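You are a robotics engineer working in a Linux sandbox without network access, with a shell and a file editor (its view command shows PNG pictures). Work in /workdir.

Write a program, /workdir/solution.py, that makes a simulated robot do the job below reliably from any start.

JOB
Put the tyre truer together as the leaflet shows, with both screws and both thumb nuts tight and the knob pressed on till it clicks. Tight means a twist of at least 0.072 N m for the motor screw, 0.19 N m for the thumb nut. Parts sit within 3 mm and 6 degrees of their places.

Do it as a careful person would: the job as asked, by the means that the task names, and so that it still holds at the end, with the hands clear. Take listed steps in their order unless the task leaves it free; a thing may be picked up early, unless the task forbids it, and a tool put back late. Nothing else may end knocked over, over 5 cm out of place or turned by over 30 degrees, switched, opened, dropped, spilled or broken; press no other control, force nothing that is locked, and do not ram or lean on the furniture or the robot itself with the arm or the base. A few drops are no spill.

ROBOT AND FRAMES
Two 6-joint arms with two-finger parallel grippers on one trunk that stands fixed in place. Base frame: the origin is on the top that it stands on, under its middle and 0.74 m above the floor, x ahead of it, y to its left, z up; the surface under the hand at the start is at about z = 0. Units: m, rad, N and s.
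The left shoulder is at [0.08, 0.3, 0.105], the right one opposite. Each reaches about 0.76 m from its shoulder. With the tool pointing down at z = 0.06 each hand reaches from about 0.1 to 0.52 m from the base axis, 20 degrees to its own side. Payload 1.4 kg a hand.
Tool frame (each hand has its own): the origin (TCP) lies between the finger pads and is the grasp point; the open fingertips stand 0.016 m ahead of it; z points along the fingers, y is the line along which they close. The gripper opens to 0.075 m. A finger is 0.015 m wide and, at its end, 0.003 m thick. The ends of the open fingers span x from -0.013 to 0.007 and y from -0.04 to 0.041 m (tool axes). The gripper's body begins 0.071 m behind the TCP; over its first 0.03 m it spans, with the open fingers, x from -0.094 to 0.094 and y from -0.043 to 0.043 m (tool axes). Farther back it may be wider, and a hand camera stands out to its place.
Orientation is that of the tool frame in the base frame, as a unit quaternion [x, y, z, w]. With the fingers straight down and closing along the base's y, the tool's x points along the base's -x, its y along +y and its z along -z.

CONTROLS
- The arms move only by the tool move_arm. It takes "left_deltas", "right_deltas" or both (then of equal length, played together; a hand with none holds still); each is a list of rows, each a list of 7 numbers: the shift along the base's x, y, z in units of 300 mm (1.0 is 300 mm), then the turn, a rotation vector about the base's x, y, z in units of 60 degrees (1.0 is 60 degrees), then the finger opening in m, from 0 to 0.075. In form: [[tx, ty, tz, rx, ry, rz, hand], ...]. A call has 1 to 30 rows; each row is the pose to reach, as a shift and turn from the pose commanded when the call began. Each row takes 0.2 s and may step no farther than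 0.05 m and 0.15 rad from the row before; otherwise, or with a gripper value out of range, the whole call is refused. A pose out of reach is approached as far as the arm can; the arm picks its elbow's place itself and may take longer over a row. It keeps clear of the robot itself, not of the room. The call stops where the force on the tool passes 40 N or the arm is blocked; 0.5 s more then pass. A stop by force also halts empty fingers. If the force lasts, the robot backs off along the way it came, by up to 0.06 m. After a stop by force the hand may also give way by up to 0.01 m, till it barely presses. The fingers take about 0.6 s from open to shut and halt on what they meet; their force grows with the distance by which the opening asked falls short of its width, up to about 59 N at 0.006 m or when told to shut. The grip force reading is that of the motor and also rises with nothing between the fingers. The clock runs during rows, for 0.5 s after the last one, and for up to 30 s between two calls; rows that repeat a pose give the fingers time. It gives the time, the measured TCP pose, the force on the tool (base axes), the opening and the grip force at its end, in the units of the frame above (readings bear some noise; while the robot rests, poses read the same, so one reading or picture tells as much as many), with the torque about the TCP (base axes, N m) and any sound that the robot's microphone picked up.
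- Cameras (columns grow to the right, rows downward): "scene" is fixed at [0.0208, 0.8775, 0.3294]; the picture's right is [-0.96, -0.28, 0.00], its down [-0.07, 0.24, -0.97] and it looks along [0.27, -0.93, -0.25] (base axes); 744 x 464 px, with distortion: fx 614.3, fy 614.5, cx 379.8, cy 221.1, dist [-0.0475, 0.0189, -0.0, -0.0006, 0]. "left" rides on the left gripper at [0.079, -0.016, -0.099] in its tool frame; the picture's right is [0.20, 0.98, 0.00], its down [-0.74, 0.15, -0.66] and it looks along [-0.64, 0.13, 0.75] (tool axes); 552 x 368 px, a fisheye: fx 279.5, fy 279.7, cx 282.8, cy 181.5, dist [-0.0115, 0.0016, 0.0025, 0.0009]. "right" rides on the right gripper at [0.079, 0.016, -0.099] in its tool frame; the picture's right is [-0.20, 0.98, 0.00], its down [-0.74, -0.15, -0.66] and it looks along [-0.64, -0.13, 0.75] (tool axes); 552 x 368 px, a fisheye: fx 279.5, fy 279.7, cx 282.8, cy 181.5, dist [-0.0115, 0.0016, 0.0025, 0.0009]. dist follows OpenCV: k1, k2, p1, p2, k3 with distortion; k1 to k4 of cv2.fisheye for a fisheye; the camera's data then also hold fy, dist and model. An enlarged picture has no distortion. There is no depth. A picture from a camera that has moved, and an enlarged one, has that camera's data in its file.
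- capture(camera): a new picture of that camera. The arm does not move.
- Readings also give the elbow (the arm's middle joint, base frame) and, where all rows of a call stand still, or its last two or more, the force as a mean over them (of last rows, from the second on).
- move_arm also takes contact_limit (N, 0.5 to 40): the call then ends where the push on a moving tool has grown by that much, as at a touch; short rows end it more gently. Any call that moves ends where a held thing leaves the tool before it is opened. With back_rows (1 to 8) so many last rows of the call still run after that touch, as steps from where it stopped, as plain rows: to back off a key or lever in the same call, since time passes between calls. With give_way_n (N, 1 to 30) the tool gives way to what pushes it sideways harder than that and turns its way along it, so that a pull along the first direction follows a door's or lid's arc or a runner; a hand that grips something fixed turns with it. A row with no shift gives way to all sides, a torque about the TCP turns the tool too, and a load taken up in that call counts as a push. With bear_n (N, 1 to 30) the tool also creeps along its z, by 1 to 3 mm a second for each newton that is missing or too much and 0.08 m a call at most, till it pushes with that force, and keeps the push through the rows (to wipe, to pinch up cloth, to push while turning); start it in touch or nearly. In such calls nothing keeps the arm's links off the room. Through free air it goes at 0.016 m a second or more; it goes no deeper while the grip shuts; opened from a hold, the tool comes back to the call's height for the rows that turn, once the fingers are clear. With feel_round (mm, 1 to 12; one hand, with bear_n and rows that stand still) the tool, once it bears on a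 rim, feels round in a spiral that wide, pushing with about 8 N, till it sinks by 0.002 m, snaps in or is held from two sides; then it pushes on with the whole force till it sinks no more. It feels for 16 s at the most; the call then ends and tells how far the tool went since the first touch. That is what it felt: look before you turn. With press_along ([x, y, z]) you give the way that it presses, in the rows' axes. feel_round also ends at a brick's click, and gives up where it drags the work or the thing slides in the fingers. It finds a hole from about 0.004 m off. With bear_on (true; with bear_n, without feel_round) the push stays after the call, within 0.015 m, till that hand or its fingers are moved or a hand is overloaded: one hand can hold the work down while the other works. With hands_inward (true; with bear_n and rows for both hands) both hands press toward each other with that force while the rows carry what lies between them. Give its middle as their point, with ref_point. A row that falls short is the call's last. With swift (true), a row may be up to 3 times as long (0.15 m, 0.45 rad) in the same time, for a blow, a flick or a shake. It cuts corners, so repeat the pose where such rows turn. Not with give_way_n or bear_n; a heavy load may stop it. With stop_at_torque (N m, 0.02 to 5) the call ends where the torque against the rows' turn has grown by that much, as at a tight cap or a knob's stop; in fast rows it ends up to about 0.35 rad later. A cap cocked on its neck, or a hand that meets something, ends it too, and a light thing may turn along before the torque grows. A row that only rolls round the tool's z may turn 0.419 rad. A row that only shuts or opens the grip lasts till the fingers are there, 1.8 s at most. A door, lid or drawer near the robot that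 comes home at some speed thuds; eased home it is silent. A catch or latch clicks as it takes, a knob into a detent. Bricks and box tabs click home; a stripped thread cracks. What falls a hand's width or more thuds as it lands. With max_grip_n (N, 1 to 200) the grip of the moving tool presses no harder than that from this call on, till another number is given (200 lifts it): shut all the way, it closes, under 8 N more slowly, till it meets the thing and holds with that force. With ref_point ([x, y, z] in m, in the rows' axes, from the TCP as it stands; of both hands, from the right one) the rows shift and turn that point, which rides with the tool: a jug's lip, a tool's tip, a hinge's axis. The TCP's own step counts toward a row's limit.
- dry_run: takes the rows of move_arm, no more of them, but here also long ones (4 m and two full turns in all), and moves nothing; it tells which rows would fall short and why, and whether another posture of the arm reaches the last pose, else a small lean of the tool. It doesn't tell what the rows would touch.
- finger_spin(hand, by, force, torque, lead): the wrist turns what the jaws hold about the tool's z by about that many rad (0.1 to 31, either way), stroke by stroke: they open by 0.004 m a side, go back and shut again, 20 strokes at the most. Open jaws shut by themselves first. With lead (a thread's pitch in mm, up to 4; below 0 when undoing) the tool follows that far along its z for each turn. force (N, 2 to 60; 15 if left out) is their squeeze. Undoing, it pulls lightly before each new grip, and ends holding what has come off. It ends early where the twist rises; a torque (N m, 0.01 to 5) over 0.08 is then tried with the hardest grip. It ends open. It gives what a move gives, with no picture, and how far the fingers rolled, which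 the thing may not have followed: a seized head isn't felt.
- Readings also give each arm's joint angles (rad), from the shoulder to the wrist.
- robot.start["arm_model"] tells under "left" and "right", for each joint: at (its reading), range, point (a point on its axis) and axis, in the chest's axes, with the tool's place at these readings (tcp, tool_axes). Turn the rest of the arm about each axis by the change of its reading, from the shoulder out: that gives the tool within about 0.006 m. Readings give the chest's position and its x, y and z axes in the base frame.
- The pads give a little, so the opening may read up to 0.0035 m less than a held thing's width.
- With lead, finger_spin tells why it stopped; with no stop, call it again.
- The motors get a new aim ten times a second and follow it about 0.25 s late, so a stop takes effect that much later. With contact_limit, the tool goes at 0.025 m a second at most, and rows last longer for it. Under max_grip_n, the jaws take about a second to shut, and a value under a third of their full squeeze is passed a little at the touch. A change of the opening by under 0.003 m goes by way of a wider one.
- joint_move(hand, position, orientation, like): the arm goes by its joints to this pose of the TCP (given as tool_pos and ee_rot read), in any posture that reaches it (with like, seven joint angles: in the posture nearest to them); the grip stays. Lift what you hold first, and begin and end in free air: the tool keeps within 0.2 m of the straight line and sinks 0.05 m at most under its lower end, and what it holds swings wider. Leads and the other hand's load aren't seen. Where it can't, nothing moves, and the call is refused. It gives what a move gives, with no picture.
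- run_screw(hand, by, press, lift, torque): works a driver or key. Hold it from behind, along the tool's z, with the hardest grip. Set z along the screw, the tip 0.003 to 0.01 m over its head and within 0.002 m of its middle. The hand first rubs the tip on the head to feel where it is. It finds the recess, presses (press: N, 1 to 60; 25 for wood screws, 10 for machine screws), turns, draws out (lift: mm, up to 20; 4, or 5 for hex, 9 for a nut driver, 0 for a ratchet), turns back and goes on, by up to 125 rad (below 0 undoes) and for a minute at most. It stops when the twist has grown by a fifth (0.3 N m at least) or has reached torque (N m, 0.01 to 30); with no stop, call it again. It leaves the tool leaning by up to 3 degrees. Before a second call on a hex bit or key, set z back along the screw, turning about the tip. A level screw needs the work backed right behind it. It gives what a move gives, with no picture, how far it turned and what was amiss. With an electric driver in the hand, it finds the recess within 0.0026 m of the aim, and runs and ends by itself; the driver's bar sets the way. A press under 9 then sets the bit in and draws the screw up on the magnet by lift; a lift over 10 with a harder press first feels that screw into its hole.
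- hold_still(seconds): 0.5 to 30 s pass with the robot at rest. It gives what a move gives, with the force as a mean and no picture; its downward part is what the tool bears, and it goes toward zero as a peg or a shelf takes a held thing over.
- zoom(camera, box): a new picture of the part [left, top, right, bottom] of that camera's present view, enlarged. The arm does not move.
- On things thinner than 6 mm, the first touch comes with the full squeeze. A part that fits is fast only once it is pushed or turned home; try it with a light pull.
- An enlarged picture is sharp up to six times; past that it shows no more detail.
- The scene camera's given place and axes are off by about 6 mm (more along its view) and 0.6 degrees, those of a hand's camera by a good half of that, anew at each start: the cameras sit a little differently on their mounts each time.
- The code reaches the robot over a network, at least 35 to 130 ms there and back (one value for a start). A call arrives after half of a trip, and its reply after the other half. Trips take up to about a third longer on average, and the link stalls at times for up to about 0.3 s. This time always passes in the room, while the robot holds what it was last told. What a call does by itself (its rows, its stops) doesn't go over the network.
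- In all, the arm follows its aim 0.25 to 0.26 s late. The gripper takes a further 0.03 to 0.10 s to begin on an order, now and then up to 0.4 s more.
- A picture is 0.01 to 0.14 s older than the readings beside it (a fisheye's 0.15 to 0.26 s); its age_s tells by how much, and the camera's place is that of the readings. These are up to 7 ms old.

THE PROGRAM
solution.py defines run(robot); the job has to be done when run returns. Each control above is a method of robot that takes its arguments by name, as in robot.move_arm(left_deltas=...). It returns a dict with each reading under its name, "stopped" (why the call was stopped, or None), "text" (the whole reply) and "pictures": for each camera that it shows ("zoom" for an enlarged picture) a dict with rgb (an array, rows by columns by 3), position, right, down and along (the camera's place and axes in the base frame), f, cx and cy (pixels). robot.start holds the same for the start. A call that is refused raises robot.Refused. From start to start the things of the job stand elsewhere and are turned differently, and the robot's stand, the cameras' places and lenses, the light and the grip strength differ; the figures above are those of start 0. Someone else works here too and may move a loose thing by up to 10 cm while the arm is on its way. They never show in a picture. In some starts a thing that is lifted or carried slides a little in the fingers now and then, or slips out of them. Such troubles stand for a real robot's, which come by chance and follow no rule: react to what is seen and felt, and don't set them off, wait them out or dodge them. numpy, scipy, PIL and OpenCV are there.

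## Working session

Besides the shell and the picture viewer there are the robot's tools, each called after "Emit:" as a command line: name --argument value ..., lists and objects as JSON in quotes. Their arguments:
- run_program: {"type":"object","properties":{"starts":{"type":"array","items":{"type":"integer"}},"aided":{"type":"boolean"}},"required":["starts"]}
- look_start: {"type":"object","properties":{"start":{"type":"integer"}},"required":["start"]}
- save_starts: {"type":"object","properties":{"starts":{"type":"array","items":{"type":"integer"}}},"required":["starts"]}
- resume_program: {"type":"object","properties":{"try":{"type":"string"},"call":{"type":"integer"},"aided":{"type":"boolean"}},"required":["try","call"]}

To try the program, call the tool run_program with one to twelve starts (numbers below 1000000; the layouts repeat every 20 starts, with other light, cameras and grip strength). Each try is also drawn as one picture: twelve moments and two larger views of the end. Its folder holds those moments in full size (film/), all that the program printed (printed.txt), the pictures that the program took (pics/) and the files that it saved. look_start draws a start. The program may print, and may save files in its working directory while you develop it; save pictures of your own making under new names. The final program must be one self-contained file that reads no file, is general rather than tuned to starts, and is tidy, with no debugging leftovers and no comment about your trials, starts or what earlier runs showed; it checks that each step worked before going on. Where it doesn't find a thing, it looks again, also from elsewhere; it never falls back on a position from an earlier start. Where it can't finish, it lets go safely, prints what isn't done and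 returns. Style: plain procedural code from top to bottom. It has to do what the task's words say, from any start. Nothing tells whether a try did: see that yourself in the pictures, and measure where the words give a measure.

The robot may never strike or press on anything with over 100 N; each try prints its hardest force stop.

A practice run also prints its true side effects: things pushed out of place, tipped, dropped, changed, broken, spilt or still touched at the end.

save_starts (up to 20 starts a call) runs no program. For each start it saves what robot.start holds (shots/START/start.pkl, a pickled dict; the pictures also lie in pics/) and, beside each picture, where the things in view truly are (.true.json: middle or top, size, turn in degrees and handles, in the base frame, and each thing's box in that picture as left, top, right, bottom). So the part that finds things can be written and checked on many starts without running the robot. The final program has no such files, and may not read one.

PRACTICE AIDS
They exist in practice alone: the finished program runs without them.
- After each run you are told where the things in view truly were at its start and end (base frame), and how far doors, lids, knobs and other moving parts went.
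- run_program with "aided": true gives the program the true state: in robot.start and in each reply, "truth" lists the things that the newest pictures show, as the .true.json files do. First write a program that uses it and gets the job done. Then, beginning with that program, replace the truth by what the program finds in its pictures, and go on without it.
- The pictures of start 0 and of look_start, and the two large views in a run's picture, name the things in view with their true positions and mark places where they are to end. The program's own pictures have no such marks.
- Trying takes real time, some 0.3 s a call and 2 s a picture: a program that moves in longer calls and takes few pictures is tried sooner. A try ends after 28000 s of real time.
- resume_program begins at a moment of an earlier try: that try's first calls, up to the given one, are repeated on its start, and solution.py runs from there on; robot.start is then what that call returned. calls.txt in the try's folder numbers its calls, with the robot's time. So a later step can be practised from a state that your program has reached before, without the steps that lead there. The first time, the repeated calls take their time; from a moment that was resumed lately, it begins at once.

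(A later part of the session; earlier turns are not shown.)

```bash
cd /workdir; cat mod/h_work.py | tail -n +331; cat exp/r1.py; cat exp/dev.py
```

```text
    return reading(hand, 'wrist_torque')[2]


def draw_tight(hand, aims, width, needed, enough):
    """Turn on step by step with the hardest grip; True once the twist has stayed over the needed one for long enough."""
    set_jaws(hand, 0, 2, max_grip_n=200)
    surplus = 0.0
    for aim in aims:
        if not glide(hand, [aim]) or not holds(hand, width):
            return False
        say('      snug', reading(hand, 'wrist_torque'), 'F', reading(hand, 'force'), 'gap', reading(hand, 'finger_gap') * 1e3, 'lag', offset(aim, read_pose(hand))[5] * 1e3)  # dev
        surplus = max(0.0, surplus + twist(hand) - needed)
        if surplus > enough:
            return True
    return False


def swing_back(hand, arc, lift):
    """Go back with open jaws, lift over the poses of a stroke, and down to the first of them."""
    back = [command(hand, shifted(T, UP * lift)) for T in arc[::-1]]
    down = [command(hand, shifted(arc[0], UP * lift * u)) for u in ((1, 0.7, 0.4, 0.2, 0, 0) if lift else (0,))]
    for _ in range(3):
        here = int(np.argmin([norm(offset(T, arms[hand]['aim'])[3:]) for T in back]))
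        if glide(hand, [back[here], *back[here:], *down]):
            return
    raise Trouble('the arm was stopped on its way')


def tighten(part, at):
    """Turn a screw or a nut down stroke by stroke, and draw it tight."""
    kind = part['kind']
    (opening, lift), height = np.array(STROKE[kind][2:4]) * MM, FIT[kind][1] * MM
    squeeze, ending, step, needed, enough = TWIST[kind]
    strokes = plan_strokes(kind, world['bed'] @ at, obstacles(scene(part)))
    if strokes is None:
        raise Trouble(f'no hand can turn the {kind}')
    hand, G, sweep = strokes
    say('strokes', hand, np.degrees(sweep), 'lean', np.arccos(-G[2, 2]), 'yaw', np.degrees(heading(world['bed'] @ at @ G @ pose(FLIP))))  # dev
    arm, press = arms[hand], 0.001 if kind == 'screw' else 0.003

    def arc(up=0.0, angles=np.linspace(0, sweep, int(sweep / 0.135) + 2)):
        rise = np.clip(height - 0.0015, -0.0005, 0.003) if kind == 'screw' else max(height, 0)
        return [shifted(world['bed'] @ at @ pose(rz(-a)) @ G, UP * (rise + up)) for a in angles]

    hover_over(hand, arc()[0], opening)
    height = height_over_seat(hand, part, at, -0.002, FIT[kind][0] * MM + 0.002)
    for _ in range(2):
        line_up(hand, arc(0.012)[0])
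    come_down(hand, arc()[0], 0.012)
    usual, heights, free, resisted = arm['lead'].copy(), [], [0.06], False
    blind_start = not in_sight(hand, arc()[0], kind, world['bed'] @ at)
    while len(heights) < 9 or heights[-9] - height > 0.0003:
        if blind_start:
            follow_bed([fix(hand)], [(MODEL[kind], part['pose'])], 2)
        else:
            height = height_over_seat(hand, part, at, height - 0.0015, height + 0.001)
        heights.append(height)
        for _ in range(3):
            error = correct(hand, arc()[0], 0.5)
            arm['lead'] = usual + np.clip(arm['lead'] - usual, -0.0025, 0.0025)
            say('    start', error * 1e3, 'lead', arms[hand]['lead'][:3] * 1e3, 'F', reading(hand, 'force'), 'lag', (read_angles(hand) - ik(hand, arm['aim'])) * 1e3)  # dev
            if norm(error[:2]) < 0.003 and -0.002 < error[2] < 0.0025:
                break
            come_down(hand, arc()[0], 0.008)
            fix(hand)
        low, stalled = height < 0.0018, len(heights) > 2 and heights[-3] - height < 0.0002
        if low and (resisted or stalled):
            aims = [command(hand, T) for T in arc(-press / 2, np.arange(step, min(sweep, 1.15), step))]
            tight, resisted = draw_tight(hand, aims, GRASPS[kind][0]['width'], np.median(free) + needed, enough), False
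            say('  snugged', tight, 'height', round(height * 1e3, 2), 'free', np.median(free))  # dev
            if tight:
                print(f'The {kind} is tight at about {twist(hand) - np.median(free):.2f} N m.')
                set_jaws(hand, opening, 2)
                return True
        else:
            aims = [arm['aim']] * 2 + [command(hand, T) for T in arc(-press)[1:]]
            whole = glide(hand, aims + aims[-1:], 0, max_grip_n=squeeze, stop_at_torque=ending if low else 0.3)
            resisted = not whole or twist(hand) > np.median(free) + 0.07
            free += [twist(hand)] * (not resisted)
            say('  stroke', len(heights), 'height', round(height * 1e3, 2), 'twist', reading(hand, 'wrist_torque'), 'F', reading(hand, 'force'), 'gap', reading(hand, 'finger_gap') * 1e3, reading(hand, 'finger_force'), 't', link['reply']['t'])  # dev
        set_jaws(hand, opening, 2)
        if blind_start:
            swing_back(hand, arc(lift)[::-1], 0)
            height = height_over_seat(hand, part, at, height - 0.0015, height + 0.001)
        swing_back(hand, arc(), lift)
    raise Trouble(f'the {kind} did not get tight')


# ---------------------------------------------------------------- the job

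def carry(part, at):
    """Take a part to its seat, or to a place on the mat where it can be taken better."""
    kind = part['kind']
    hand, i, (_, G, opening), (_, H, _), stage = plan(part, world['bed'] @ at)
    say('PLAN', kind, hand, i, 'stage', stage is not None and stage[:3, 3] * 1e3, 't', link['reply']['t'])  # dev
    world['choice'] = kind, hand, i
    if take(hand, part, GRASPS[kind][i]['width'], G, opening):
        load = arms[hand]['load']
        load['held'] = load['anchor'] = load['held'] @ G @ inv(H)
        if stage is not None:
            set_down(hand, stage)
        else:
            put_in(hand, at)
            world.update(placed=part, released=part)
            part.update(hand=hand, grasp=H)
    world['choice'] = None


def is_seated(part, at):
    """Look from above whether a part that needs no turning has gone all the way down."""
    kind, hand = part['kind'], part['hand']
    hover_over(hand, shifted(world['bed'] @ at @ part['grasp'], UP * FIT[kind][1] * MM), arms[hand]['jaws'])
    height = height_over_seat(hand, part, at, -0.002, FIT[kind][0] * MM + 0.002)
    return height < 0.0025 and (kind != 'knob' or clicked())


def fit(kind, at):
    """One of the leaflet's steps, or what is left to do of it."""
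    for _ in range(12):
        part = world['placed'] or next((part for part in world['loose'] if part['kind'] == kind), None)
        if part is None or missing(kind):
            raise Trouble(f'a {kind} was not found')
        if not world['placed']:
            carry(part, at)
        elif tighten(part, at) if kind in STROKE else is_seated(part, at):
            world.update(placed=None, released=None, loose=[other for other in world['loose'] if other is not part])
            world['fitted'].append((kind, at))
            return
        else:
            world['placed'] = None
    raise Trouble(f'the {kind} could not be seated')


def put_aside(hand):
    """Set the held part down where there is room for it: upright if that can be done, else as it hangs in the fingers."""
    load = arms[hand]['load']
    kind, near = load['part']['kind'], surroundings(hand)
    for R, lift in [*[(R, 0) for R in rests(kind)], (FLIP @ load['held'][:3, :3], 0.004)]:
        places = [shifted(S, UP * lift) for spot in resting_places(kind, R, ALL_ROUND[::2], near) for S in spot]
        costs = [effort(hand, S @ inv(load['held']), load['width'] + 0.011, 0.025, near) for S in places]
        if min(costs, default=np.inf) < np.inf:
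            return set_down(hand, places[np.argmin(costs)])
    raise Trouble(f'there is no room to put the {kind} down')


def free_hands():
    """Put down what the hands hold, and take them out of the way."""
    for hand, arm in arms.items():
        if arm['load']:
            put_aside(hand)
        elif not arm['parked']:
            set_jaws(hand, max(arm['jaws'], reading(hand, 'finger_gap') + 0.006))
    for hand in SIDE:
        park(hand)


def start_afresh(at):
    """Find everything anew. A part that was let go at its seat and shows nowhere else gets a second look there."""
    free_hands()
    pics, released = [pic for hand in SIDE for pic in tour(hand, VIEWS, 0.17)], world['released']
    world.update(bed=None, released=None, loose=[world['placed']] if world['placed'] else [])
    if not spot_things(pics, SURE, True):
        if released and missing(released['kind']):
            world['placed'] = released
            world['loose'].append(released)
        search_all(pics, True)
    if world['placed']:
        world['placed']['pose'] = world['bed'] @ at


def do_step(kind, at):
    for attempt in range(6):
        try:
            if attempt:
                start_afresh(at)
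            return fit(kind, at)
        except (Trouble, link['robot'].Refused) as trouble:
            say('TROUBLE', trouble)  # dev
            reason = str(trouble)
            print(f'Setback with the {kind}: {reason}.')
            world['failed'].append(world['choice'])
            world['choice'] = None
    raise Trouble(reason)


def run(robot):
    connect(robot)
    try:
        search_all(first_look())
        checkpoint('survey')  # dev
        for kind, at in STEPS:
            do_step(kind, at)
            checkpoint(f'step{len(world["fitted"])}')  # dev
    except (Trouble, robot.Refused) as trouble:
        print(f"Not done: {', '.join(kind for kind, _ in STEPS[len(world['fitted']):])} ({trouble}).")
    for _ in range(3):
        try:
            return free_hands()
        except (Trouble, robot.Refused) as trouble:
            print(f'The hands are not clear yet ({trouble}).')
def fresh(robot, done):
    pics = {h: robot.capture(camera=h) for h in SIDE}
    robot.start = dict(robot.hold_still(seconds=0.5), pictures={h: pics[h]['pictures'][h] for h in SIDE})
    connect(robot)
    for h in SIDE: arms[h]['jaws'] = OPEN
    pics = first_look()
    world['fitted'] = list(STEPS[:done])
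    search_all(pics, True)
    checkpoint('survey')

def forced_shift(part, among):
    near = obstacles(scene(part))
    takes = options('screw', part['pose'], TO_TAKE, 0.014, near, among)
    say('FORCED', {k: round(v[0], 1) for k, v in takes.items()})
    if not takes: return
    route = by_way_of_mat('screw', FALLEN['screw'], takes, dict.fromkeys(ways('screw', 'raise'), (0.5,)), near)
    if route[0] == np.inf: return say('no route')
    _, hand, i, (_, G, opening), (_, H, _), stage = route
    say('PLAN forced', hand, i, stage[:3, 3] * 1e3)
    if take(hand, part, GRASPS['screw'][i]['width'], G, opening):
        load = arms[hand]['load']
        load['held'] = load['anchor'] = load['held'] @ G @ inv(H)
        set_down(hand, stage)

def main(robot):
    fresh(robot, 3)
    kind, at = STEPS[3]
    part = next(p for p in world['loose'] if p['kind'] == 'screw')
    carry(part, at)
    checkpoint('shifted')
    for i in (17, 18, 15, 16, 17, 18):
        part = next(p for p in world['loose'] if p['kind'] == 'screw')
        try:
            forced_shift(part, [(h, i) for h in SIDE])
        except Trouble as t:
            say('TROUBLE', t); start_afresh(at)
    checkpoint('tested')
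    do_step(kind, at)
    checkpoint('step4')
    free_hands()
def heading(T): return np.arctan2(T[1, 0], T[0, 0])
import pickle, time, traceback, os
np.set_printoptions(precision=2, suppress=True, linewidth=200)
LOG = open('log.txt', 'w', buffering=1)
PICF = open('pics.pkl', 'wb')
T0 = time.time()
NP = [0]
def say(*a): print(round(time.time() - T0), *[round(float(x), 2) if isinstance(x, (float, np.floating)) else x for x in a], file=LOG)
def keep(pic, tag, *fits):
    q = {k: v for k, v in pic.items() if k not in ('tone', 'shades', 'rgb')}
    q.update(png=cv2.imencode('.png', pic['rgb'])[1], tag=tag, fits=fits, mount=arms[pic['hand']]['mount'], world=pickle.dumps(world), n=NP[0])
    pickle.dump(q, PICF); PICF.flush(); LOG.write(f'                                   pic {NP[0]} {tag}\n') if tag in ('lost',) else None; NP[0] += 1
class Counting:
    def __init__(self, robot): self.robot, self.n, self.start, self.Refused = robot, 0, robot.start, robot.Refused
    def __getattr__(self, name):
        def call(**k):
            self.n += 1; return getattr(self.robot, name)(**k)
        return call
def checkpoint(name):
    r = link['robot']; r.n += 0
    link['reply'] = r.hold_still(seconds=0.5)
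    pickle.dump(dict(arms=arms, mat=mat, world=world), open(name + '.pkl', 'wb')); say('CHECKPOINT', name, 'call', r.n, 't', link['reply']['t'], 'pic', NP[0], 'cpu', time.process_time())
def restore(robot, path):
    link.update(robot=robot, reply=robot.start); s = pickle.load(open(path, 'rb')); arms.update(s['arms']); mat.update(s['mat']); world.update(s['world'])
final_run = run
main = final_run
def run(robot):
    try: main(Counting(robot))
    except Exception: say(traceback.format_exc())
    say('END t', link['reply']['t'], 'cpu', time.process_time())
```

```bash
cd /workdir; ls runs | tail -14; for s in 111 113; do d=runs/047_start$s; ls $d | head -20; cat $d/printed.txt; tail -3 $d/calls.txt | cut -c1-200; done; cat mod/a_geom.py
```

```text
046_start95
046_start99
047_start111
047_start112
047_start113
047_start114
047_start115
047_start116
047_start118
047_start119
047_start120
047_start123
047_start124
047_start128
calls.txt
film
film.png
pics
printed.txt
solution.py
Setback with the screw: the screw is not where it was.
The screw is tight at about 0.18 N m.
Setback with the screw: no hand can bring the screw to its place.
Setback with the screw: no hand can bring the screw to its place.
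Setback with the screw: no hand can bring the screw to its place.
Setback with the screw: no hand can bring the screw to its place.
Setback with the screw: no hand can bring the screw to its place.
Setback with the screw: no hand can bring the screw to its place.
Not done: screw, spindle, clamp, nut, nut, block (no hand can bring the screw to its place).
546 881.8 s move_arm
547 881.9 s zoom
548 884.8 s move_arm
calls.txt
film
film.png
pics
printed.txt
solution.py
Setback with the knob: the knob is not where it was.
The screw is tight at about 0.22 N m.
The screw is tight at about 0.21 N m.
The nut is tight at about 0.39 N m.
Setback with the nut: the nut slipped in the fingers.
Setback with the nut: the nut is not where it was.
Setback with the nut: the nut is not where it was.
Setback with the nut: the nut is not where it was.
Setback with the nut: the nut is not where it was.
Setback with the nut: the nut is not where it was.
Not done: nut, block (the nut is not where it was).
1314 2250.8 s zoom
1315 2252.5 s move_arm
1316 2257.9 s move_arm
"""Put the tyre truer together: knob, motor, two screws, spindle, clamp, two thumb nuts and the abrasive block.

The hand cameras measure the arms against the grid of the cutting mat and find the parts by their colours and edges.
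Each part is carried to its seat, watched on the way in and measured there; screws and nuts are turned down with the
fingers until the wrist feels them tight. After a slip or a miss, everything is looked for anew.

Poses are 4 x 4 matrices and lengths are in metres, except where a table says mm.
"""
import cv2
import numpy as np
from scipy.spatial import ConvexHull
from scipy.spatial.transform import Rotation

# ---------------------------------------------------------------- poses and arm kinematics

SIDE = {'left': 1.0, 'right': -1.0}
JOINT_LOW = np.array([-2.5, -1.53, -1.15, -3.107, -1.53, -2.059])
JOINT_HIGH = np.array([2.5, 2.05, 1.479, -0.035, 1.53, 2.059])
FLIP = np.diag([-1.0, 1.0, -1.0])
UP = np.array([0.0, 0.0, 1.0])
MM = 0.001
MAT_Z = 0.006


def rx(a):
    c, s = np.cos(a), np.sin(a)
    return np.array([[1, 0, 0], [0, c, -s], [0, s, c]])


def ry(a):
    c, s = np.cos(a), np.sin(a)
    return np.array([[c, 0, s], [0, 1, 0], [-s, 0, c]])


def rz(a):
    c, s = np.cos(a), np.sin(a)
    return np.array([[c, -s, 0], [s, c, 0], [0, 0, 1]])


def turn(v):
    return cv2.Rodrigues(np.array(v, float))[0]


def rotvec(R):
    return Rotation.from_matrix(R).as_rotvec()


def pose(R=np.eye(3), p=(0, 0, 0)):
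    T = np.eye(4)
    T[:3, :3], T[:3, 3] = R, p
    return T


def inv(T):
    return pose(T[:3, :3].T, -T[:3, :3].T @ T[:3, 3])


def apply(T, P):
    return np.asarray(P) @ T[:3, :3].T + T[:3, 3]


def shifted(T, v):
    return pose(T[:3, :3], T[:3, 3] + v)


def nudge(T, d):
    """T shifted by d[:3] and turned by d[3:] about its own origin, in the outer axes."""
    return pose(turn(d[3:]) @ T[:3, :3], T[:3, 3] + d[:3])


def offset(A, B):
    """The nudge that takes B to A."""
    return np.r_[A[:3, 3] - B[:3, 3], rotvec(A[:3, :3] @ B[:3, :3].T)]


def swung(T, centre, v):
    """T turned by the rotation vector v about a point."""
    R = turn(v)
    return pose(R, centre - R @ centre) @ T


def tilt(T):
    return np.arccos(np.clip(T[2, 2], -1, 1))


def norm(v):
    return np.linalg.norm(v, axis=-1)


def shoulder(hand):
    return np.array([0.06, 0.3 * SIDE[hand], 0.105])


def chain(hand, a):
    """Tool pose, joint points and joint axes at the joint angles a."""
    R0, p0 = rz(a[0]), shoulder(hand)
    R1, p1 = R0 @ ry(a[1]), p0 + R0[:, 0] * 0.02
    R2, p2 = R1 @ ry(a[2]), p1 + R1[:, 2] * 0.264
    R3, p3 = R2 @ ry(a[3]), p2 + R2 @ [0.245, 0, 0.06]
    R5, p4 = R3 @ rx(a[4]) @ rz(a[5]), p3 - R3[:, 2] * 0.074
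    T = pose(R5 @ FLIP, p4 + R5 @ [-0.044, 0, -0.1665])
    return T, np.array([p0, p1, p2, p3, p4, p4]), np.array([R0[:, 2], R0[:, 1], R0[:, 1], R0[:, 1], R3[:, 0], R5[:, 2]])


def fk(hand, a):
    return chain(hand, a)[0]


def ik(hand, T):
    """Joint angles for a tool pose, or None beyond the arm's length."""
    R5 = T[:3, :3] @ FLIP
    w = T[:3, 3] - R5 @ [-0.044, 0, -0.1665] - shoulder(hand)
    a0 = np.arctan2(w[1], w[0])
    M = rz(-a0) @ R5
    pitch = np.arctan2(M[0, 2], M[2, 2])
    r, z = np.hypot(w[0], w[1]) - 0.02 + 0.074 * np.sin(pitch), w[2] + 0.074 * np.cos(pitch)
    upper, fore = 0.264, np.hypot(0.245, 0.06)
    c = (r * r + z * z - upper ** 2 - fore ** 2) / (2 * upper * fore)
    if abs(c) > 1:
        return None
    a1 = np.arctan2(r, z) - np.arctan2(fore * np.sqrt(1 - c * c), upper + fore * c)
    a2 = np.arccos(c) - np.arctan2(0.245, 0.06)
    return np.array([a0, a1, a2, pitch - a1 - a2, -np.arcsin(np.clip(M[1, 2], -1, 1)), np.arctan2(M[1, 0], M[1, 1])])


def hand_pose(p, yaw=0.0, lean=0.0, toward=0.0):
    """Fingers down at p, then tipped by lean so that they point along the bearing toward."""
    return pose(rz(toward) @ ry(-lean) @ rz(yaw - toward) @ FLIP, p)


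def outward(hand, T):
    """The level direction from the shoulder to a pose."""
    d = (T[:3, 3] - shoulder(hand)) * [1, 1, 0]
    return d / norm(d)


def sideways(hand, T):
    x, y, _ = outward(hand, T)
    return np.array([-y, x, 0])
```

```bash
cd /workdir; cat mod/b_see.py; cat tmp/cov.py; cat tmp/mont2.py
```

```text
# ---------------------------------------------------------------- pictures and the mat's grid

GRID = 0.05

link, arms, mat, world = {}, {}, {}, {}


def project(pic, P):
    """Pixels of points given in the camera's axes."""
    return P[..., :2] / np.maximum(P[..., 2:], MM) * pic['f'] + [pic['cx'], pic['cy']]


def tool_of(pic):
    return pic['T'] @ inv(arms[pic['hand']]['mount'])


def sample(img, uv):
    m = uv.reshape(uv.shape[0], -1, 2).astype(np.float32)
    return cv2.remap(img, m[..., 0], m[..., 1], cv2.INTER_LINEAR).reshape(uv.shape[:-1] + img.shape[2:])


def inside(pic, uv, margin=3):
    return ((uv > margin) & (uv < np.array(pic['rgb'].shape[1::-1]) - 1 - margin)).all(-1)


def mat_mask(pic):
    f = cv2.GaussianBlur(pic['rgb'].astype(np.float32), (0, 0), 1.0) + 8
    green = np.minimum(np.log(f[..., 1] / f[..., 0]) - 0.12, np.log(f[..., 1] / f[..., 2]))
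    return ((green > 0.03) & (f[..., 1] > 38)).astype(np.uint8)


def top_view(pic, img, T, corner, size, res, z=MAT_Z):
    """The picture as seen from above on the plane at z; rows run along x, columns along y."""
    K = np.array([[pic['f'], 0, pic['cx']], [0, pic['f'], pic['cy']], [0, 0, 1]])
    H = K @ (inv(T) @ np.array([[0, res, corner[0]], [res, 0, corner[1]], [0, 0, z], [0, 0, 1]]))[:3]
    out = cv2.warpPerspective(img, H, (size[1], size[0]), flags=cv2.INTER_LINEAR | cv2.WARP_INVERSE_MAP)
    out[H[2, 0] * np.arange(size[1]) + H[2, 1] * np.arange(size[0])[:, None] + H[2, 2] < 0.01] = 0
    return out


def grid_points(pic, T):
    """Points on the mat's heavy lines: rays in camera axes, the axis across each line, strength."""
    n, corner = 520, T[:2, 3] - 0.26
    light = top_view(pic, np.log(pic['rgb'][..., :2].astype(np.float32).mean(2) + 10), T, corner, (n, n), MM)
    clear = cv2.erode(top_view(pic, mat_mask(pic), T, corner, (n, n), MM), np.ones((9, 9), np.uint8), borderValue=0) > 0
    rays, axes, power = [], [], []
    for axis, (img, ok) in enumerate([(light, clear), (light.T.copy(), clear.T)]):
        s = cv2.GaussianBlur(img, (9, 7), sigmaX=3, sigmaY=0.7)
        ridge = np.minimum(s - np.roll(s, 3, 0), s - np.roll(s, -3, 0))
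        before, after = np.roll(s, 1, 0), np.roll(s, -1, 0)
        peak = ok & (s > before) & (s >= after) & (ridge > 0.012) & (np.arange(n) % 3 == 0)
        i, j = np.nonzero(peak & (ridge >= cv2.dilate(ridge * ok, np.ones((27, 1), np.uint8))))
        fine = i + 0.5 * (before - after)[i, j] / (before + after - 2 * s)[i, j]
        xy = np.c_[fine, j] if axis == 0 else np.c_[j, fine]
        rays.append(apply(inv(T), np.c_[xy * MM + corner, np.full(len(i), MAT_Z)]))
        axes.append(np.full(len(i), axis))
        power.append(np.minimum(ridge[i, j], 0.08))
    return np.vstack(rays), np.concatenate(axes), np.concatenate(power)


def fit_grid(pic, T, origin):
    """Camera pose near T that puts the heavy lines on the grid through origin, and its information matrix."""
    prior, total = np.diag(np.repeat([0.012 ** -2, 0.06 ** -2], 3)), np.zeros(6)
    coarse = [(8, 0.12), (8, 0.14), (6, 0.17), (5, 0.2), (4, 0.3), (3, 0.3), (2, 0.3), (1, 0.3)]
    fine = [(2, 0.3), (1, 0.3), (0.7, 0.3), (0.5, 0.3), (0.5, 0.3)]
    for stages in (coarse, fine):
        rays, axis, power = grid_points(pic, T)
        if len(rays) < 60:
            return None
        k = np.arange(len(axis))
        for tolerance, radius in stages:
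            v = rays @ T[:3, :3].T
            v *= ((MAT_Z - T[2, 3]) / v[:, 2])[:, None]
            flat = norm(v[:, :2])
            w = power / 0.05 * np.exp(-(flat / max(radius, np.percentile(flat, 30))) ** 4)
            across = (v + T[:3, 3])[k, axis] - origin[axis]
            if not total.any():
                wave = w * np.exp(2j * np.pi * across / GRID)
                phase = np.array([np.angle(wave[axis == a].sum()) for a in (0, 1)]) / (2 * np.pi) * GRID
                T, across = shifted(T, np.r_[-phase, 0]), across - phase[axis]
            error = (across + GRID / 2) % GRID - GRID / 2
            n = np.eye(3)[axis]
            n[:, 2] = -v[k, axis] / v[:, 2]
            J = np.c_[n, np.cross(v, n)]
            sigma = 0.006 * norm(v) * norm(n) * (1 + tolerance / 2)
            w = w / (1 + (error / (tolerance * MM)) ** 2) ** 2 / sigma ** 2
            H = J.T @ (J * w[:, None])
            step = -np.linalg.solve(H + prior, J.T @ (w * error) + prior @ total)
            T, total = nudge(T, step), total + step
    good = np.abs(error) < MM
    if min((good & (axis == a)).sum() for a in (0, 1)) < 40 or power[good].sum() < 0.6 * power.sum():
        return None
    return T, H


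# ---------------------------------------------------------------- solids and their outlines (sizes in mm)

def box(x0, x1, y0, y1, z0, z1, look=''):
    return dict(kind='box', lo=np.array([x0, y0, z0]) * MM, hi=np.array([x1, y1, z1]) * MM, look=look)


def rod(axis, at, a0, a1, r0, r1=None, look=''):
    """A cylinder or cone along one of the axes."""
    return dict(kind='rod', axis=axis, c=np.insert(np.array(at, float), axis, 0) * MM, a=(a0 * MM, a1 * MM),
                r=(r0 * MM, (r0 if r1 is None else r1) * MM), look=look)


def hole(at, z, r):
    return dict(kind='hole', c=np.array([*at, z]) * MM, r=r * MM, look='')


def line(a, b):
    return dict(kind='line', a=np.array(a) * MM, b=np.array(b) * MM, look='')


def hull(points):
    """A convex solid whose outline is not used."""
    points = np.array(points) * MM
    return dict(kind='hull', points=points, planes=np.unique(ConvexHull(points).equations.round(6), axis=0), look='')


def moved(model, T):
    """Boxes, rods and holes at an upright pose that is turned by whole quarters."""
    out = []
    for solid in map(dict, model):
        if solid['kind'] == 'box':
            solid['lo'], solid['hi'] = np.sort(apply(T, [solid['lo'], solid['hi']]), 0)
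        else:
            solid['c'] = apply(T, solid['c'])
        if solid['kind'] == 'rod':
            way = T[:3, solid['axis']]
            k = solid['axis'] = int(np.abs(way).argmax())
            solid['a'], solid['r'] = zip(*sorted(zip(np.array(solid['a']) * way[k] + solid['c'][k], solid['r'])))
            solid['c'][k] = 0
        out.append(solid)
    return out


def corners(solid):
    """Points that span a solid."""
    if solid['kind'] == 'box':
        return np.where(np.indices((2, 2, 2)).reshape(3, -1).T, solid['hi'], solid['lo'])
    if solid['kind'] == 'rod':
        E, k, t = np.eye(3), solid['axis'], np.arange(16)[:, None] * np.pi / 8
        ring = np.cos(t) * E[(k + 1) % 3] + np.sin(t) * E[(k + 2) % 3]
        return np.vstack([solid['c'] + a * E[k] + r * ring for a, r in zip(solid['a'], solid['r'])])
    return solid.get('points', np.zeros((0, 3)))


def span(model):
    return np.vstack([corners(solid) for solid in model])


def distance(solid, P):
    """How far points lie outside a solid."""
    if solid['kind'] == 'box':
        d = np.maximum(solid['lo'] - P, P - solid['hi'])
    elif solid['kind'] == 'rod':
        k = solid['axis']
        d = np.c_[norm(np.delete(P - solid['c'], k, 1)) - max(solid['r']),
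                  np.maximum(solid['a'][0] - P[:, k], P[:, k] - solid['a'][1])]
    elif solid['kind'] == 'hull':
        return (P @ solid['planes'][:, :3].T + solid['planes'][:, 3]).max(1)
    else:
        return np.full(len(P), np.inf)
    return norm(np.maximum(d, 0)) + np.minimum(d.max(1), 0)


def paint(img, pic, model, O, value, grow=0.0):
    """Fill in where the picture shows a model."""
    for solid in model:
        P = apply(inv(pic['T']) @ O, corners(solid))
        P = P[P[:, 2] > 0.005]
        if len(P) > 2:
            rim = cv2.convexHull(np.clip(project(pic, P), -9999, 9999).round().astype(np.int32))
            cv2.fillConvexPoly(img, rim, value)
            cv2.polylines(img, [rim], True, value, int(np.clip(2 * grow * pic['f'] / P[:, 2].mean(), 1, 99)))


def spaced(length, gap, least=1):
    n = max(least, int(length / gap + 0.4137))
    return (np.arange(n)[:, None] + 0.5) / n


def outline(solid, eye, gap):
    """Points and tangents of those edges of a solid that face the eye."""
    E, points, tangents = np.eye(3), [np.zeros((0, 3))], [np.zeros((0, 3))]

    def segment(a, b):
        u = spaced(norm(b - a), gap)
        points.append(a + u * (b - a))
        tangents.append(np.tile((b - a) / norm(b - a), (len(u), 1)))

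    def circle(centre, axis, r, facing):
        t = 2 * np.pi * spaced(2 * np.pi * r, gap, 16)
        n = np.cos(t) * E[(axis + 1) % 3] + np.sin(t) * E[(axis + 2) % 3]
        n = n[facing(centre + r * n, n)]
        points.append(centre + r * n)
        tangents.append(np.cross(E[axis], n))

    if solid['kind'] == 'line':
        segment(solid['a'], solid['b'])
    elif solid['kind'] == 'hole' and eye[2] > solid['c'][2]:
        circle(solid['c'], 2, solid['r'], lambda p, n: np.ones(len(p), bool))
    elif solid['kind'] == 'box':
        ends, front = np.array([solid['lo'], solid['hi']]), np.array([eye < solid['lo'], eye > solid['hi']])
        for k in range(3):
            i, j = (k + 1) % 3, (k + 2) % 3
            for si, sj in ((0, 0), (0, 1), (1, 0), (1, 1)):
                if front[si, i] or front[sj, j]:
                    corner = ends[si, i] * E[i] + ends[sj, j] * E[j]
                    segment(corner + ends[0, k] * E[k], corner + ends[1, k] * E[k])
    elif solid['kind'] == 'rod':
        k, (a0, a1), (r0, r1) = solid['axis'], solid['a'], solid['r']
        slope, foot, head = (r0 - r1) / (a1 - a0), solid['c'] + a0 * E[k], solid['c'] + a1 * E[k]
        for centre, r, cap in ((foot, r0, eye[k] < a0), (head, r1, eye[k] > a1)):
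            circle(centre, k, r, lambda p, n: cap | (((eye - p) * (n + slope * E[k])).sum(1) > 0))
        v, i, j = eye - foot, (k + 1) % 3, (k + 2) % 3
        c = (r0 - slope * v[k]) / max(np.hypot(v[i], v[j]), 1e-6)
        for t in np.arctan2(v[j], v[i]) + np.arccos(c) * np.array([-1, 1]) if abs(c) < 0.95 else ():
            n = np.cos(t) * E[i] + np.sin(t) * E[j]
            segment(foot + r0 * n, head + r1 * n)
    return np.vstack(points), np.vstack(tangents)


def entry(solid, eye, D, grow=0.0):
    """Where the rays eye + t D first enter a solid; inf for those that miss it."""
    with np.errstate(divide='ignore', invalid='ignore'):
        if solid['kind'] == 'box':
            a, b = (solid['lo'] - grow - eye) / D, (solid['hi'] + grow - eye) / D
            t0, t1 = np.minimum(a, b).max(1), np.maximum(a, b).min(1)
        elif solid['kind'] == 'rod':
            k = solid['axis']
            o, d = np.delete(eye - solid['c'], k), np.delete(D, k, 1)
            A, B = (d * d).sum(1), d @ o
            root = np.sqrt(B * B - A * (o @ o - (min(solid['r']) + grow) ** 2))
            a, b = (solid['a'][0] - grow - eye[k]) / D[:, k], (solid['a'][1] + grow - eye[k]) / D[:, k]
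            t0, t1 = np.maximum((-B - root) / A, np.minimum(a, b)), np.minimum((-B + root) / A, np.maximum(a, b))
        elif solid['kind'] == 'hull':
            rate = D @ solid['planes'][:, :3].T
            t = (grow - solid['planes'] @ np.r_[eye, 1]) / rate
            t0, t1 = np.where(rate < 0, t, -np.inf).max(1), np.where(rate > 0, t, np.inf).min(1)
        else:
            return np.full(len(D), np.inf)
        return np.where((t0 < t1) & (t0 > 0), t0, np.inf)


def hidden(model, O, eye, P, grow):
    """Which of the points P the model at the pose O hides from the eye."""
    eye, P = apply(inv(O), eye), apply(inv(O), P)
    out = np.zeros(len(P), bool)
    for solid in model:
        out |= entry(solid, eye, P - eye, grow) < 1
    return out


def seen_edges(pic, model, O, others, gap):
    """Points and tangents, in the model's axes, of the edges that the picture shows."""
    eye = pic['T'][:3, 3]
    parts = [outline(s, apply(inv(O), eye), gap) for s in model if s['look'] != 'vague']
    P, tangent = np.vstack([q[0] for q in parts]), np.vstack([q[1] for q in parts])
    ok = inside(pic, project(pic, apply(inv(pic['T']) @ O, P)), 6)
    P, tangent = P[ok], tangent[ok]
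    ok = ~hidden(model, O, eye, apply(O, P), -0.2 * MM)
    for other, at in [*others, (pic['fingers'], tool_of(pic))]:
        ok &= ~hidden(other, at, eye, apply(O, P), 0.4 * MM)
    return P[ok], tangent[ok]


def image_normals(pic, P, tangent):
    uv = project(pic, P)
    t = project(pic, P + 1e-4 * tangent) - uv
    return uv, np.stack([-t[..., 1], t[..., 0]], -1) / (norm(t)[..., None] + 1e-12)


def tone(pic):
    if 'tone' not in pic:
        pic['tone'] = cv2.GaussianBlur(np.sqrt(pic['rgb'].astype(np.float32) / 255), (0, 0), 0.7)
    return pic['tone']


def find_edges(pic, uv, normal, reach):
    """Offset along its normal, in pixels, and strength of the likeliest edge near each point."""
    s = np.arange(-reach - 1.5, reach + 1.75, 0.5)
    along = np.c_[-normal[:, 1], normal[:, 0]]
    spots = (uv[:, None, None] + s[:, None, None] * normal[:, None, None]
             + np.array([-2.0, 0, 2.0])[:, None] * along[:, None, None])
    profile = sample(tone(pic), spots).mean(2)
    step, s = norm(profile[:, 4:] - profile[:, :-4]), s[2:-2]
    peak = np.zeros_like(step, bool)
    peak[:, 1:-1] = (step[:, 1:-1] > step[:, :-2]) & (step[:, 1:-1] >= step[:, 2:])
    score = np.where(peak, np.sqrt(step) * np.exp(-0.5 * (s / (0.7 * reach)) ** 2), 0)
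    j, k = np.clip(score.argmax(1), 1, len(s) - 2), np.arange(len(uv))
    a, b, c = step[k, j - 1], step[k, j], step[k, j + 1]
    return s[j] + 0.25 * np.clip((a - c) / np.minimum(a + c - 2 * b, -1e-6), -2, 2), np.where(score.max(1) > 0, b, 0)


def fit_edges(pics, model, O, spread, reaches=(2, 1.4, 1, 0.7, 0.5, 0.4), others=(), gap=MM, anchor=None):
    """Pose of a model near O from its edges, and the share of them that the pictures bear out.

    spread: how far (m, rad; outer axes) the pose may be from the anchor. reaches: search widths in mm.
    """
    anchor = O if anchor is None else anchor
    prior, share = np.diag(np.maximum(spread, 1e-7) ** -2.0), 0.0
    for stage, reach in enumerate(reaches):
        if stage % 3 == 0:
            edges = [seen_edges(pic, model, O, others, gap) for pic in pics]
        H, g, found = prior.copy(), -prior @ offset(O, anchor), []
        for pic, (P, tangent) in zip(pics, edges):
            if len(P) < 4:
                continue
            M = inv(pic['T']) @ O
            Q = apply(M, P)
            uv, normal = image_normals(pic, Q, tangent @ M[:3, :3].T)
            scale = pic['f'] / np.median(Q[:, 2])
            width = max(reach * MM * scale, 2.0)
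            error, strength = find_edges(pic, uv, normal, width)
            push = np.c_[normal, -(normal * Q[:, :2]).sum(1) / Q[:, 2]] * (pic['f'] / Q[:, 2:]) @ pic['T'][:3, :3].T
            J = np.c_[push, np.cross(P @ O[:3, :3].T, push)]
            w = np.clip((strength - 0.02) / 0.1, 0, 1) / (1 + (error / (0.35 * width)) ** 2) ** 2
            w /= 1 + (0.25 * MM * scale) ** 2
            H, g = H + J.T @ (J * w[:, None]), g + J.T @ (w * error)
            found.append((strength > 0.03) & (np.abs(error) < max(0.25 * MM * scale, 1.0)))
        if not found:
            return O, 0.0
        O, share = nudge(O, np.linalg.solve(H, g)), np.concatenate(found).sum() / max(sum(map(len, found)), 25)
    return O, share


def search_edges(pics, model, poses, others=(), gap=MM, blur=0.4):
    """Of many poses close together, the one whose outline lies best on the pictures' edges."""
    stack, score = np.array(poses), np.zeros(len(poses))
    middle = poses[np.argmin(norm(stack[:, :3, 3] - stack[:, :3, 3].mean(0)))]
    for pic in pics:
        P, tangent = seen_edges(pic, model, middle, others, gap)
        if len(P) < 4:
            continue
        M = inv(pic['T']) @ middle
        normal = image_normals(pic, apply(M, P), tangent @ M[:3, :3].T)[1]
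        width = max(blur * MM * pic['f'] / np.median(apply(M, P)[:, 2]), 1.0)
        img = cv2.GaussianBlur(tone(pic), (0, 0), 0.6 * width)
        M = inv(pic['T']) @ stack
        uv = project(pic, P @ M[:, :3, :3].transpose(0, 2, 1) + M[:, None, :3, 3])
        contrast = norm(sample(img, uv + width * normal) - sample(img, uv - width * normal))
        score += (np.sqrt(np.minimum(contrast, 0.3)) * inside(pic, uv, width + 1)).sum(1)
    return poses[int(score.argmax())]
from pl import *
kinds=sys.argv[2].split(','); N=int(sys.argv[3]); out=[]
for n in eval(sys.argv[1]):
    rng=np.random.default_rng(n); setup(n); t0=time.time(); line=f'{n:2d}'
    for kind,at in STEPS:
        mine=[p for p in world['loose'] if p['kind']==kind]
        if not mine: world['fitted'].append((kind,at)); continue
        part=mine[0];seat=world['bed']@at;home=part['pose']
        if kind in kinds:
            near=obstacles(scene(part)); k=0; tries=0
            while k<N and tries<500:
                tries+=1
                d=rng.uniform(0.04,0.1)*rz(rng.uniform(0,7))[:,0]; yaw=rng.uniform(0,2*np.pi)
                R=rz(yaw)@FALLEN['screw'] if kind=='screw' else rz(rng.uniform(-0.5,0.5))@home[:3,:3]
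                c=apply(home,span(MODEL[kind]).mean(0))
                O=grounded(MODEL[kind],shifted(standing(MODEL[kind],R),(c+d)*[1,1,0]))
                P=apply(O,shell(MODEL[kind]))
                if room(P,near)<0.012 or P[:,0].max()>world['board'][0,3]+0.16 or (off_board(P).max()>0 and off_board(P).min()<0): continue
                k+=1; part['pose']=O; res=''
                for j in range(4):
                    try:h,i,take,put,S=plan(part,seat)
                    except Trouble: res+='X';break
                    res+=f'{h[0]}{i}'
                    if S is None:break
                    part['pose']=S
                out.append((n,kind,len(world['fitted']),O,res))
                line+=' '+res
                if 'X' in res: line+=f'({kind} {O[0,3]:.3f},{O[1,3]:.3f},{np.degrees(heading(O)):.0f} room{room(P,near,0.1)*1e3:.0f})'
        world['loose']=[p for p in world['loose'] if p is not part]
        world['fitted'].append((kind,at))
    print(line,f'{time.time()-t0:.0f}s',flush=True)
print(sum('X' in o[-1] for o in out),'of',len(out))
pickle.dump(out,open(f'cov_{sys.argv[4]}.pkl','wb'))
import sys,cv2,numpy as np,glob,os
run=sys.argv[1]; ids=eval(sys.argv[2]); n=int(sys.argv[3]) if len(sys.argv)>3 else 4; sz=1500//n
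ims=[]
for i in ids:
    p=f'/workdir/runs/{run}/pics/{i:03d}_zoom.png'
    if not os.path.exists(p): continue
    im=cv2.resize(cv2.imread(p),(sz,sz),interpolation=cv2.INTER_AREA); cv2.putText(im,str(i),(5,25),0,0.8,(0,255,255),2); ims.append(im)
while len(ims)%n: ims.append(ims[0]*0)
cv2.imwrite('/workdir/tmp/a.png',np.vstack([np.hstack(ims[i:i+n]) for i in range(0,len(ims),n)]))
```

```bash
cd /workdir; ls runs/047_start113/pics | grep zoom | tail -40 | tr '\n' ' '; echo; grep -c . runs/047_start113/calls.txt; cat runs/047_start113/pics/$(ls runs/047_start113/pics | grep zoom.json | tail -1); cat tmp/pl.py; cat mod/c_arm.py
```

```text
958_zoom.json 958_zoom.png 960_zoom.json 960_zoom.png 962_zoom.json 962_zoom.png 964_zoom.json 964_zoom.png 966_zoom.json 966_zoom.png 968_zoom.json 968_zoom.png 970_zoom.json 970_zoom.png 973_zoom.json 973_zoom.png 975_zoom.json 975_zoom.png 977_zoom.json 977_zoom.png 979_zoom.json 979_zoom.png 981_zoom.json 981_zoom.png 984_zoom.json 984_zoom.png 986_zoom.json 986_zoom.png 988_zoom.json 988_zoom.png 990_zoom.json 990_zoom.png 992_zoom.json 992_zoom.png 994_zoom.json 994_zoom.png 997_zoom.json 997_zoom.png 999_zoom.json 999_zoom.png 
1316
{"position": [0.3146, -0.24, 0.2453], "right": [-0.0579, 0.9975, 0.0403], "down": [0.7244, 0.0143, 0.6892], "along": [0.6869, 0.069, -0.7234], "f": 278.5, "cx": 275.8, "cy": 277.5, "age_s": 0.218}from sv import *
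def info(h,T): 
    return f'l{np.degrees(np.arccos(-T[2,2])):.0f}'
def setup(n):
    s=pickle.load(open(f'/workdir/data/sv/state{n}.pkl','rb'));arms.update(s['arms']);mat.update(s['mat'])
    if n in(4,8,13):mat['errors']*=0
    world.update(pickle.load(open(f'/workdir/data/sv/world{n}.pkl','rb')),failed=[])
    if n in (4,8):
        s=pickle.load(open(f'/workdir/runs/033_start{n+20}/survey.pkl','rb'));arms.update(s['arms']);mat.update(s['mat']);world.update(s['world'])
    sc=[p for p in world['loose'] if p['kind']=='screw']
    if len(sc)>2:world['loose']=[p for p in world['loose'] if p is not sc[2]]
if __name__=='__main__':
  for n in eval(sys.argv[1]):
    setup(n)
    t0=time.time();line=f'{n:2d}'
    for kind,at in STEPS:
        part=[p for p in world['loose'] if p['kind']==kind][0];seat=world['bed']@at;line+=f' |{kind[:2]}'
        for k in range(3):
            try:h,i,take,put,S=plan(part,seat)
            except Trouble: line+=f' NONE at {part["pose"][:3,3]}';break
            line+=f' {h[0]}{i} {take[0]:.1f}>{put[0]:.1f}'+(' '+info(h,seat@put[1]) if S is None and kind=='screw' else '')
            if S is None:break
            part['pose']=S
        world['loose']=[p for p in world['loose'] if p is not part]
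        if kind in STROKE:
            r=plan_strokes(kind,seat,obstacles(scene()));line+=f' S{r[0][0]}{np.degrees(r[2]):.0f}' if r else ' NO STROKE'
        world['fitted'].append((kind,at))
    print(line,f'{time.time()-t0:.0f}s',flush=True)


# ---------------------------------------------------------------- the arms and where they truly are

OPEN = 0.075
FISHEYE_SIZE = (552, 368)
# Errors of one arm: joint offsets, joint sag per N m, shift and turn of its foot, shift and turn of its tool.
ARM_SPREAD = np.r_[[0.03] * 6, 0.004, 0.008, 0.02, 0.02, [0.003] * 3, [0.004] * 3, [0.002] * 3, [0.008] * 3]
MAT_SPREAD = np.array([0.025, 0.025, 0.03])
FIX_NOISE = np.diag(np.repeat([0.6 * MM, 0.002], 3) ** 2)
TIP_LINES = [((5.25, -0.05, 15.5), (-5.67, -0.2, 14.85)), ((-5.67, -0.2, 14.85), (-27.1, 0.35, -9)),
             ((6, 2.92, 14), (6, 7.09, -9)), ((5.25, 1.35, 16.5), (5.25, 2.55, 16.4))]
FINGER = [(16.5, -6, 5.5, 2.6), (-9, -27, 8, 7.1), (-50, -80, 9, 24)]


class Trouble(Exception):
    """A step that cannot be done as things stand."""


def connect(robot):
    link.update(robot=robot, reply=robot.start, heard='')
    world.update(board=None, bed=None, fitted=[], loose=[], placed=None, released=None, failed=[], choice=None)
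    mat.update(origin=None, errors=np.zeros(2 * len(ARM_SPREAD) + 3), fixes=[],
               doubt=np.diag(np.r_[ARM_SPREAD, ARM_SPREAD, MAT_SPREAD] ** 2))
    for hand in SIDE:
        pic = robot.start['pictures'][hand]
        u, _, v = np.linalg.svd(np.array([pic['right'], pic['down'], pic['along']]).T)
        arms[hand] = dict(aim=read_pose(hand), jaws=OPEN, lens=(pic['f'], pic['cx'], pic['cy']), trim=np.zeros(6),
                          mount=inv(read_pose(hand)) @ pose(u @ v, pic['position']), fixed_at=np.zeros(6),
                          lead=np.zeros(6), side=1, load=None, parked=False)


def reading(hand, name):
    return np.array(link['reply'][hand + '_' + name])


def read_pose(hand):
    return pose(Rotation.from_quat(reading(hand, 'ee_rot')).as_matrix(), reading(hand, 'tool_pos'))


def gravity_load(hand, a):
    """Torques that the arm's weight puts on the four joints that sag."""
    T, at, axis = chain(hand, a)
    masses = [(1.5, (at[1] + at[2]) / 2), (1.0, (at[2] + at[3]) / 2), (0.4, at[3]), (1.0, 0.6 * at[4] + 0.4 * T[:3, 3])]
    return np.array([sum(9.8 * m * (axis[j, 1] * (p - at[j])[0] - axis[j, 0] * (p - at[j])[1]) for m, p in masses[j - 1:])
                     for j in (1, 2, 3, 4)])


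def arm_errors(hand):
    """One arm's share of the estimated errors: its joints', the pose of its foot and that of its tool."""
    e, m = mat['errors'][(hand == 'right') * len(ARM_SPREAD):], mat['errors'][-3:]
    foot = pose(rz(m[2]), [m[0], m[1], 0]) @ shifted(swung(np.eye(4), shoulder(hand), e[13:16]), e[10:13])
    return e[:6], e[6:10], foot, nudge(np.eye(4), e[16:22])


def true_pose(hand, a):
    """Where the tool is at the read angles a, and how that pose depends on the errors."""
    (bias, sag, foot, tool), load = arm_errors(hand), gravity_load(hand, a)
    T, at, axis = chain(hand, a + bias + np.r_[0, sag * load, 0])
    T, at, axis = foot @ T @ tool, apply(foot, at), axis @ foot[:3, :3].T
    joints = np.vstack([np.cross(axis, T[:3, 3] - at).T, axis.T])
    whole = np.eye(6)
    whole[:3, 3:] = np.cross(np.eye(3), T[:3, 3] - shoulder(hand)).T
    J, first = np.zeros((6, len(mat['errors']))), (hand == 'right') * len(ARM_SPREAD)
    J[:, first:first + len(ARM_SPREAD)] = np.c_[joints, joints[:, 1:5] * load, whole, np.kron(np.eye(2), T[:3, :3])]
    J[:, -3:] = np.c_[np.eye(6)[:, :2], np.r_[np.cross(UP, T[:3, 3]), UP]]
    return T, J


def angles_for(hand, T):
    """Read joint angles at which the tool truly has the pose T, or None."""
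    bias, sag, foot, tool = arm_errors(hand)
    a = ik(hand, inv(foot) @ T @ inv(tool))
    return None if a is None else a - bias - np.r_[0, sag * gravity_load(hand, a - bias), 0]


def spare(hand, T):
    """How far the joint nearest to its limit is from it at the pose T, as it reads and as it truly stands."""
    read = angles_for(hand, T)
    if read is None:
        return -1.0
    bent = fk(hand, read + arm_errors(hand)[0])
    true = ik(hand, shifted(bent, 0.7 * (fk(hand, read) - bent)[:3, 3]))
    return -1.0 if true is None else min(np.minimum(a - JOINT_LOW, JOINT_HIGH - a).min() for a in (read, true))


def read_angles(hand):
    a = ik(hand, read_pose(hand))
    if a is None:
        q, s = reading(hand, 'joint angles'), SIDE[hand]
        a = np.array([-s * q[0], q[1], q[3] - np.pi / 2, q[4] - np.pi / 2, s * (q[5] - np.pi / 2), s * q[6]])
    return a


def tool_pose(hand):
    """Best estimate of the tool's true pose; near the last fix, that fix decides."""
    a, arm = read_angles(hand), arms[hand]
    near = np.exp(-(norm(a - arm['fixed_at']) / 0.4) ** 2)
    return nudge(true_pose(hand, a)[0], near * arm['trim'])


CELLS = [GRID * np.array([i, j, 0, 0, 0, 0]) for i in (0, -1, 1) for j in (0, -1, 1)]


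def solve_errors():
    """Fit the arms' errors to all fixes."""
    A = np.diag(np.r_[ARM_SPREAD, ARM_SPREAD, MAT_SPREAD] ** -2)
    g = -A @ mat['errors']
    for taken in mat['fixes']:
        expected, J = true_pose(taken['hand'], taken['angles'])
        r = offset(taken['camera'] @ inv(arms[taken['hand']]['mount']), expected)
        A, g = A + J.T @ taken['weight'] @ J, g + r @ taken['weight'] @ J
    mat['doubt'] = np.linalg.inv(A)
    mat['errors'] = mat['errors'] + mat['doubt'] @ g


def learn(hand, T, H):
    """Take in a measured tool pose, whose place is known only to whole cells of the grid."""
    a, noise = read_angles(hand), np.linalg.inv(H) + FIX_NOISE
    expected, J = true_pose(hand, a)
    r = offset(T, expected) + np.array(CELLS)
    misfit = (r @ np.linalg.inv(J @ mat['doubt'] @ J.T + noise) * r).sum(1)
    if misfit.min() > 300:
        return False
    T = nudge(T, CELLS[misfit.argmin()])
    if all(taken['hand'] != hand or norm(taken['angles'] - a) > 0.2 for taken in mat['fixes']):
        mat['fixes'].append(dict(hand=hand, angles=a, camera=T @ arms[hand]['mount'], weight=np.linalg.inv(noise)))
        solve_errors()
        solve_errors()
    residue = offset(T, true_pose(hand, a)[0])
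    arms[hand].update(trim=np.linalg.solve(H + np.linalg.inv(4 * FIX_NOISE), H @ residue), fixed_at=a)
    return True


def finger_solids(gap):
    return [hull([(x, s * (y + gap / MM / 2), z) for z, x0, x1, thick in FINGER[i:i + 2] for x in (x0, x1) for y in (0, thick)])
            for s in (-1, 1) for i in (0, 1)]


def place_picture(pic, hand):
    mount = arms[hand]['mount']
    pic.update(hand=hand, T=tool_pose(hand) @ mount, fingers=finger_solids(max(reading(hand, 'finger_gap'), 0) + MM))
    return pic


def zoom(hand, centre, half):
    """An enlarged picture; centre and half width are slopes from the camera's axis."""
    f, cx, cy = arms[hand]['lens']
    rim = np.array(centre) + half * np.array([[-1, 0], [1, 0], [0, -1], [0, 1]])
    r = np.maximum(norm(rim), 1e-6)[:, None]
    px = rim / r * np.arctan(r) * f + [cx, cy]
    size = FISHEYE_SIZE
    low, high = np.clip(px.min(0), 0, np.array(size) - 40), np.clip(px.max(0), 40, size)
    reply = link['robot'].zoom(camera=hand, box=[float(v) for v in (*low, *high)])
    return place_picture(dict(reply['pictures']['zoom']), hand)


def look_at(hand, p, radius):
    c = apply(inv(tool_pose(hand) @ arms[hand]['mount']), p)
    return zoom(hand, c[:2] / c[2], max(radius / c[2], 0.165))


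def fix(hand):
    """A wide picture, with the camera's pose measured on the mat's grid where enough of that shows."""
    pic = zoom(hand, (0, -0.05), 0.8)
    found = fit_grid(pic, pic['T'], np.zeros(2) if mat['origin'] is None else mat['origin'])
    pic['fixed'] = False
    if found:
        T, H = found
        if mat['origin'] is None:
            mat['origin'] = pic['T'][:2, 3] - T[:2, 3]
            T = shifted(T, np.r_[mat['origin'], 0])
        tool, lever = T @ inv(arms[hand]['mount']), np.eye(6)
        lever[:3, 3:] = np.cross(np.eye(3), T[:3, 3] - tool[:3, 3]).T
        pic['fixed'] = learn(hand, tool, lever.T @ H @ lever + np.eye(6))
    return place_picture(pic, hand)


def fingertip_offset(hand):
    """How far the open fingertips are, in the hand's own picture, from where its mount puts them."""
    mount = arms[hand]['mount']
    tip = apply(inv(mount), [0, 0, 0.008])
    pic = dict(zoom(hand, tip[:2] / tip[2], 0.42), T=mount, fingers=[])
    model = [line(*[(x, s * (y + OPEN / MM / 2), z) for x, y, z in ends]) for s in (-1, 1) for ends in TIP_LINES]
    steps = np.arange(-10.5, 10.6, 0.75) * MM
    tries = [pose(p=mount[:3, :3] @ [x, y, z]) for x in steps for y in steps for z in steps[::2]]
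    O = search_edges([pic], model, tries)
    O, _ = fit_edges([pic], model, O, [0.005] * 3 + [0] * 3, (0.8, 0.6, 0.4, 0.3), gap=0.5 * MM)
    return O[:3, 3]


def play(hand, aims, jaws=None, **options):
    """Run through commanded poses, one a row; False if that was cut short."""
    arm = arms[hand]
    arm.update(jaws=arm['jaws'] if jaws is None else float(np.clip(jaws, 0, OPEN)), parked=False)
    for first in range(0, len(aims), 30):
        part = aims[first:first + 30]
        rows = [[*map(float, offset(T, arm['aim']) / np.repeat([0.3, np.pi / 3], 3)), arm['jaws']] for T in part]
        reply = link['robot'].move_arm(**{hand + '_deltas': rows}, **options)
        link.update(reply=reply, heard=link['heard'] + str(reply.get('heard') or ''))
        arm['aim'] = part[-1]
        if reply.get('heard'): say('HEARD', reply['heard'])  # dev
        if reply['stopped'] or any('out of reach' in key for key in reply):
            say('CUT', reply['stopped'], {k: v for k, v in reply.items() if 'reach' in k}, 'aim', ik(hand, part[-1]), 'read', read_angles(hand))  # dev
            arm['aim'] = read_pose(hand)
            return False
    return True


def between(A, B, step=0.045, angle=0.14):
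    """Poses after A, up to B, along a straight line."""
    d = offset(B, A)
    n = int(max(norm(d[:3]) / step, norm(d[3:]) / angle)) + 1
    return [nudge(A, d * i / n) for i in range(1, n + 1)]


def within_reach(hand, T):
    """A commanded pose, tipped outward if the wrist or the elbow could not take it as it is."""
    for lean in np.arange(0, 0.3, 0.01):
        tipped = swung(T, T[:3, 3], -lean * sideways(hand, T))
        a = ik(hand, tipped)
        if a is not None and a[2] > JOINT_LOW[2] - 0.05 and a[3] < JOINT_HIGH[3]:
            return tipped
    return T


def glide(hand, stops, jaws=None, step=0.045, **options):
    """Run in straight lines through commanded poses."""
    stops = [arms[hand]['aim'], *[within_reach(hand, T) for T in stops]]
    return play(hand, [T for A, B in zip(stops, stops[1:]) for T in between(A, B, step)], jaws, **options)


def command(hand, T):
    """The command that stands for a true pose, with the lead that the arm has been found to need here."""
    a = angles_for(hand, T)
    if a is None:
        raise Trouble('a pose is out of reach')
    return nudge(fk(hand, a), arms[hand]['lead'])


def set_jaws(hand, jaws, rows=3, **options):
    play(hand, [arms[hand]['aim']] * rows, jaws, **options)
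```

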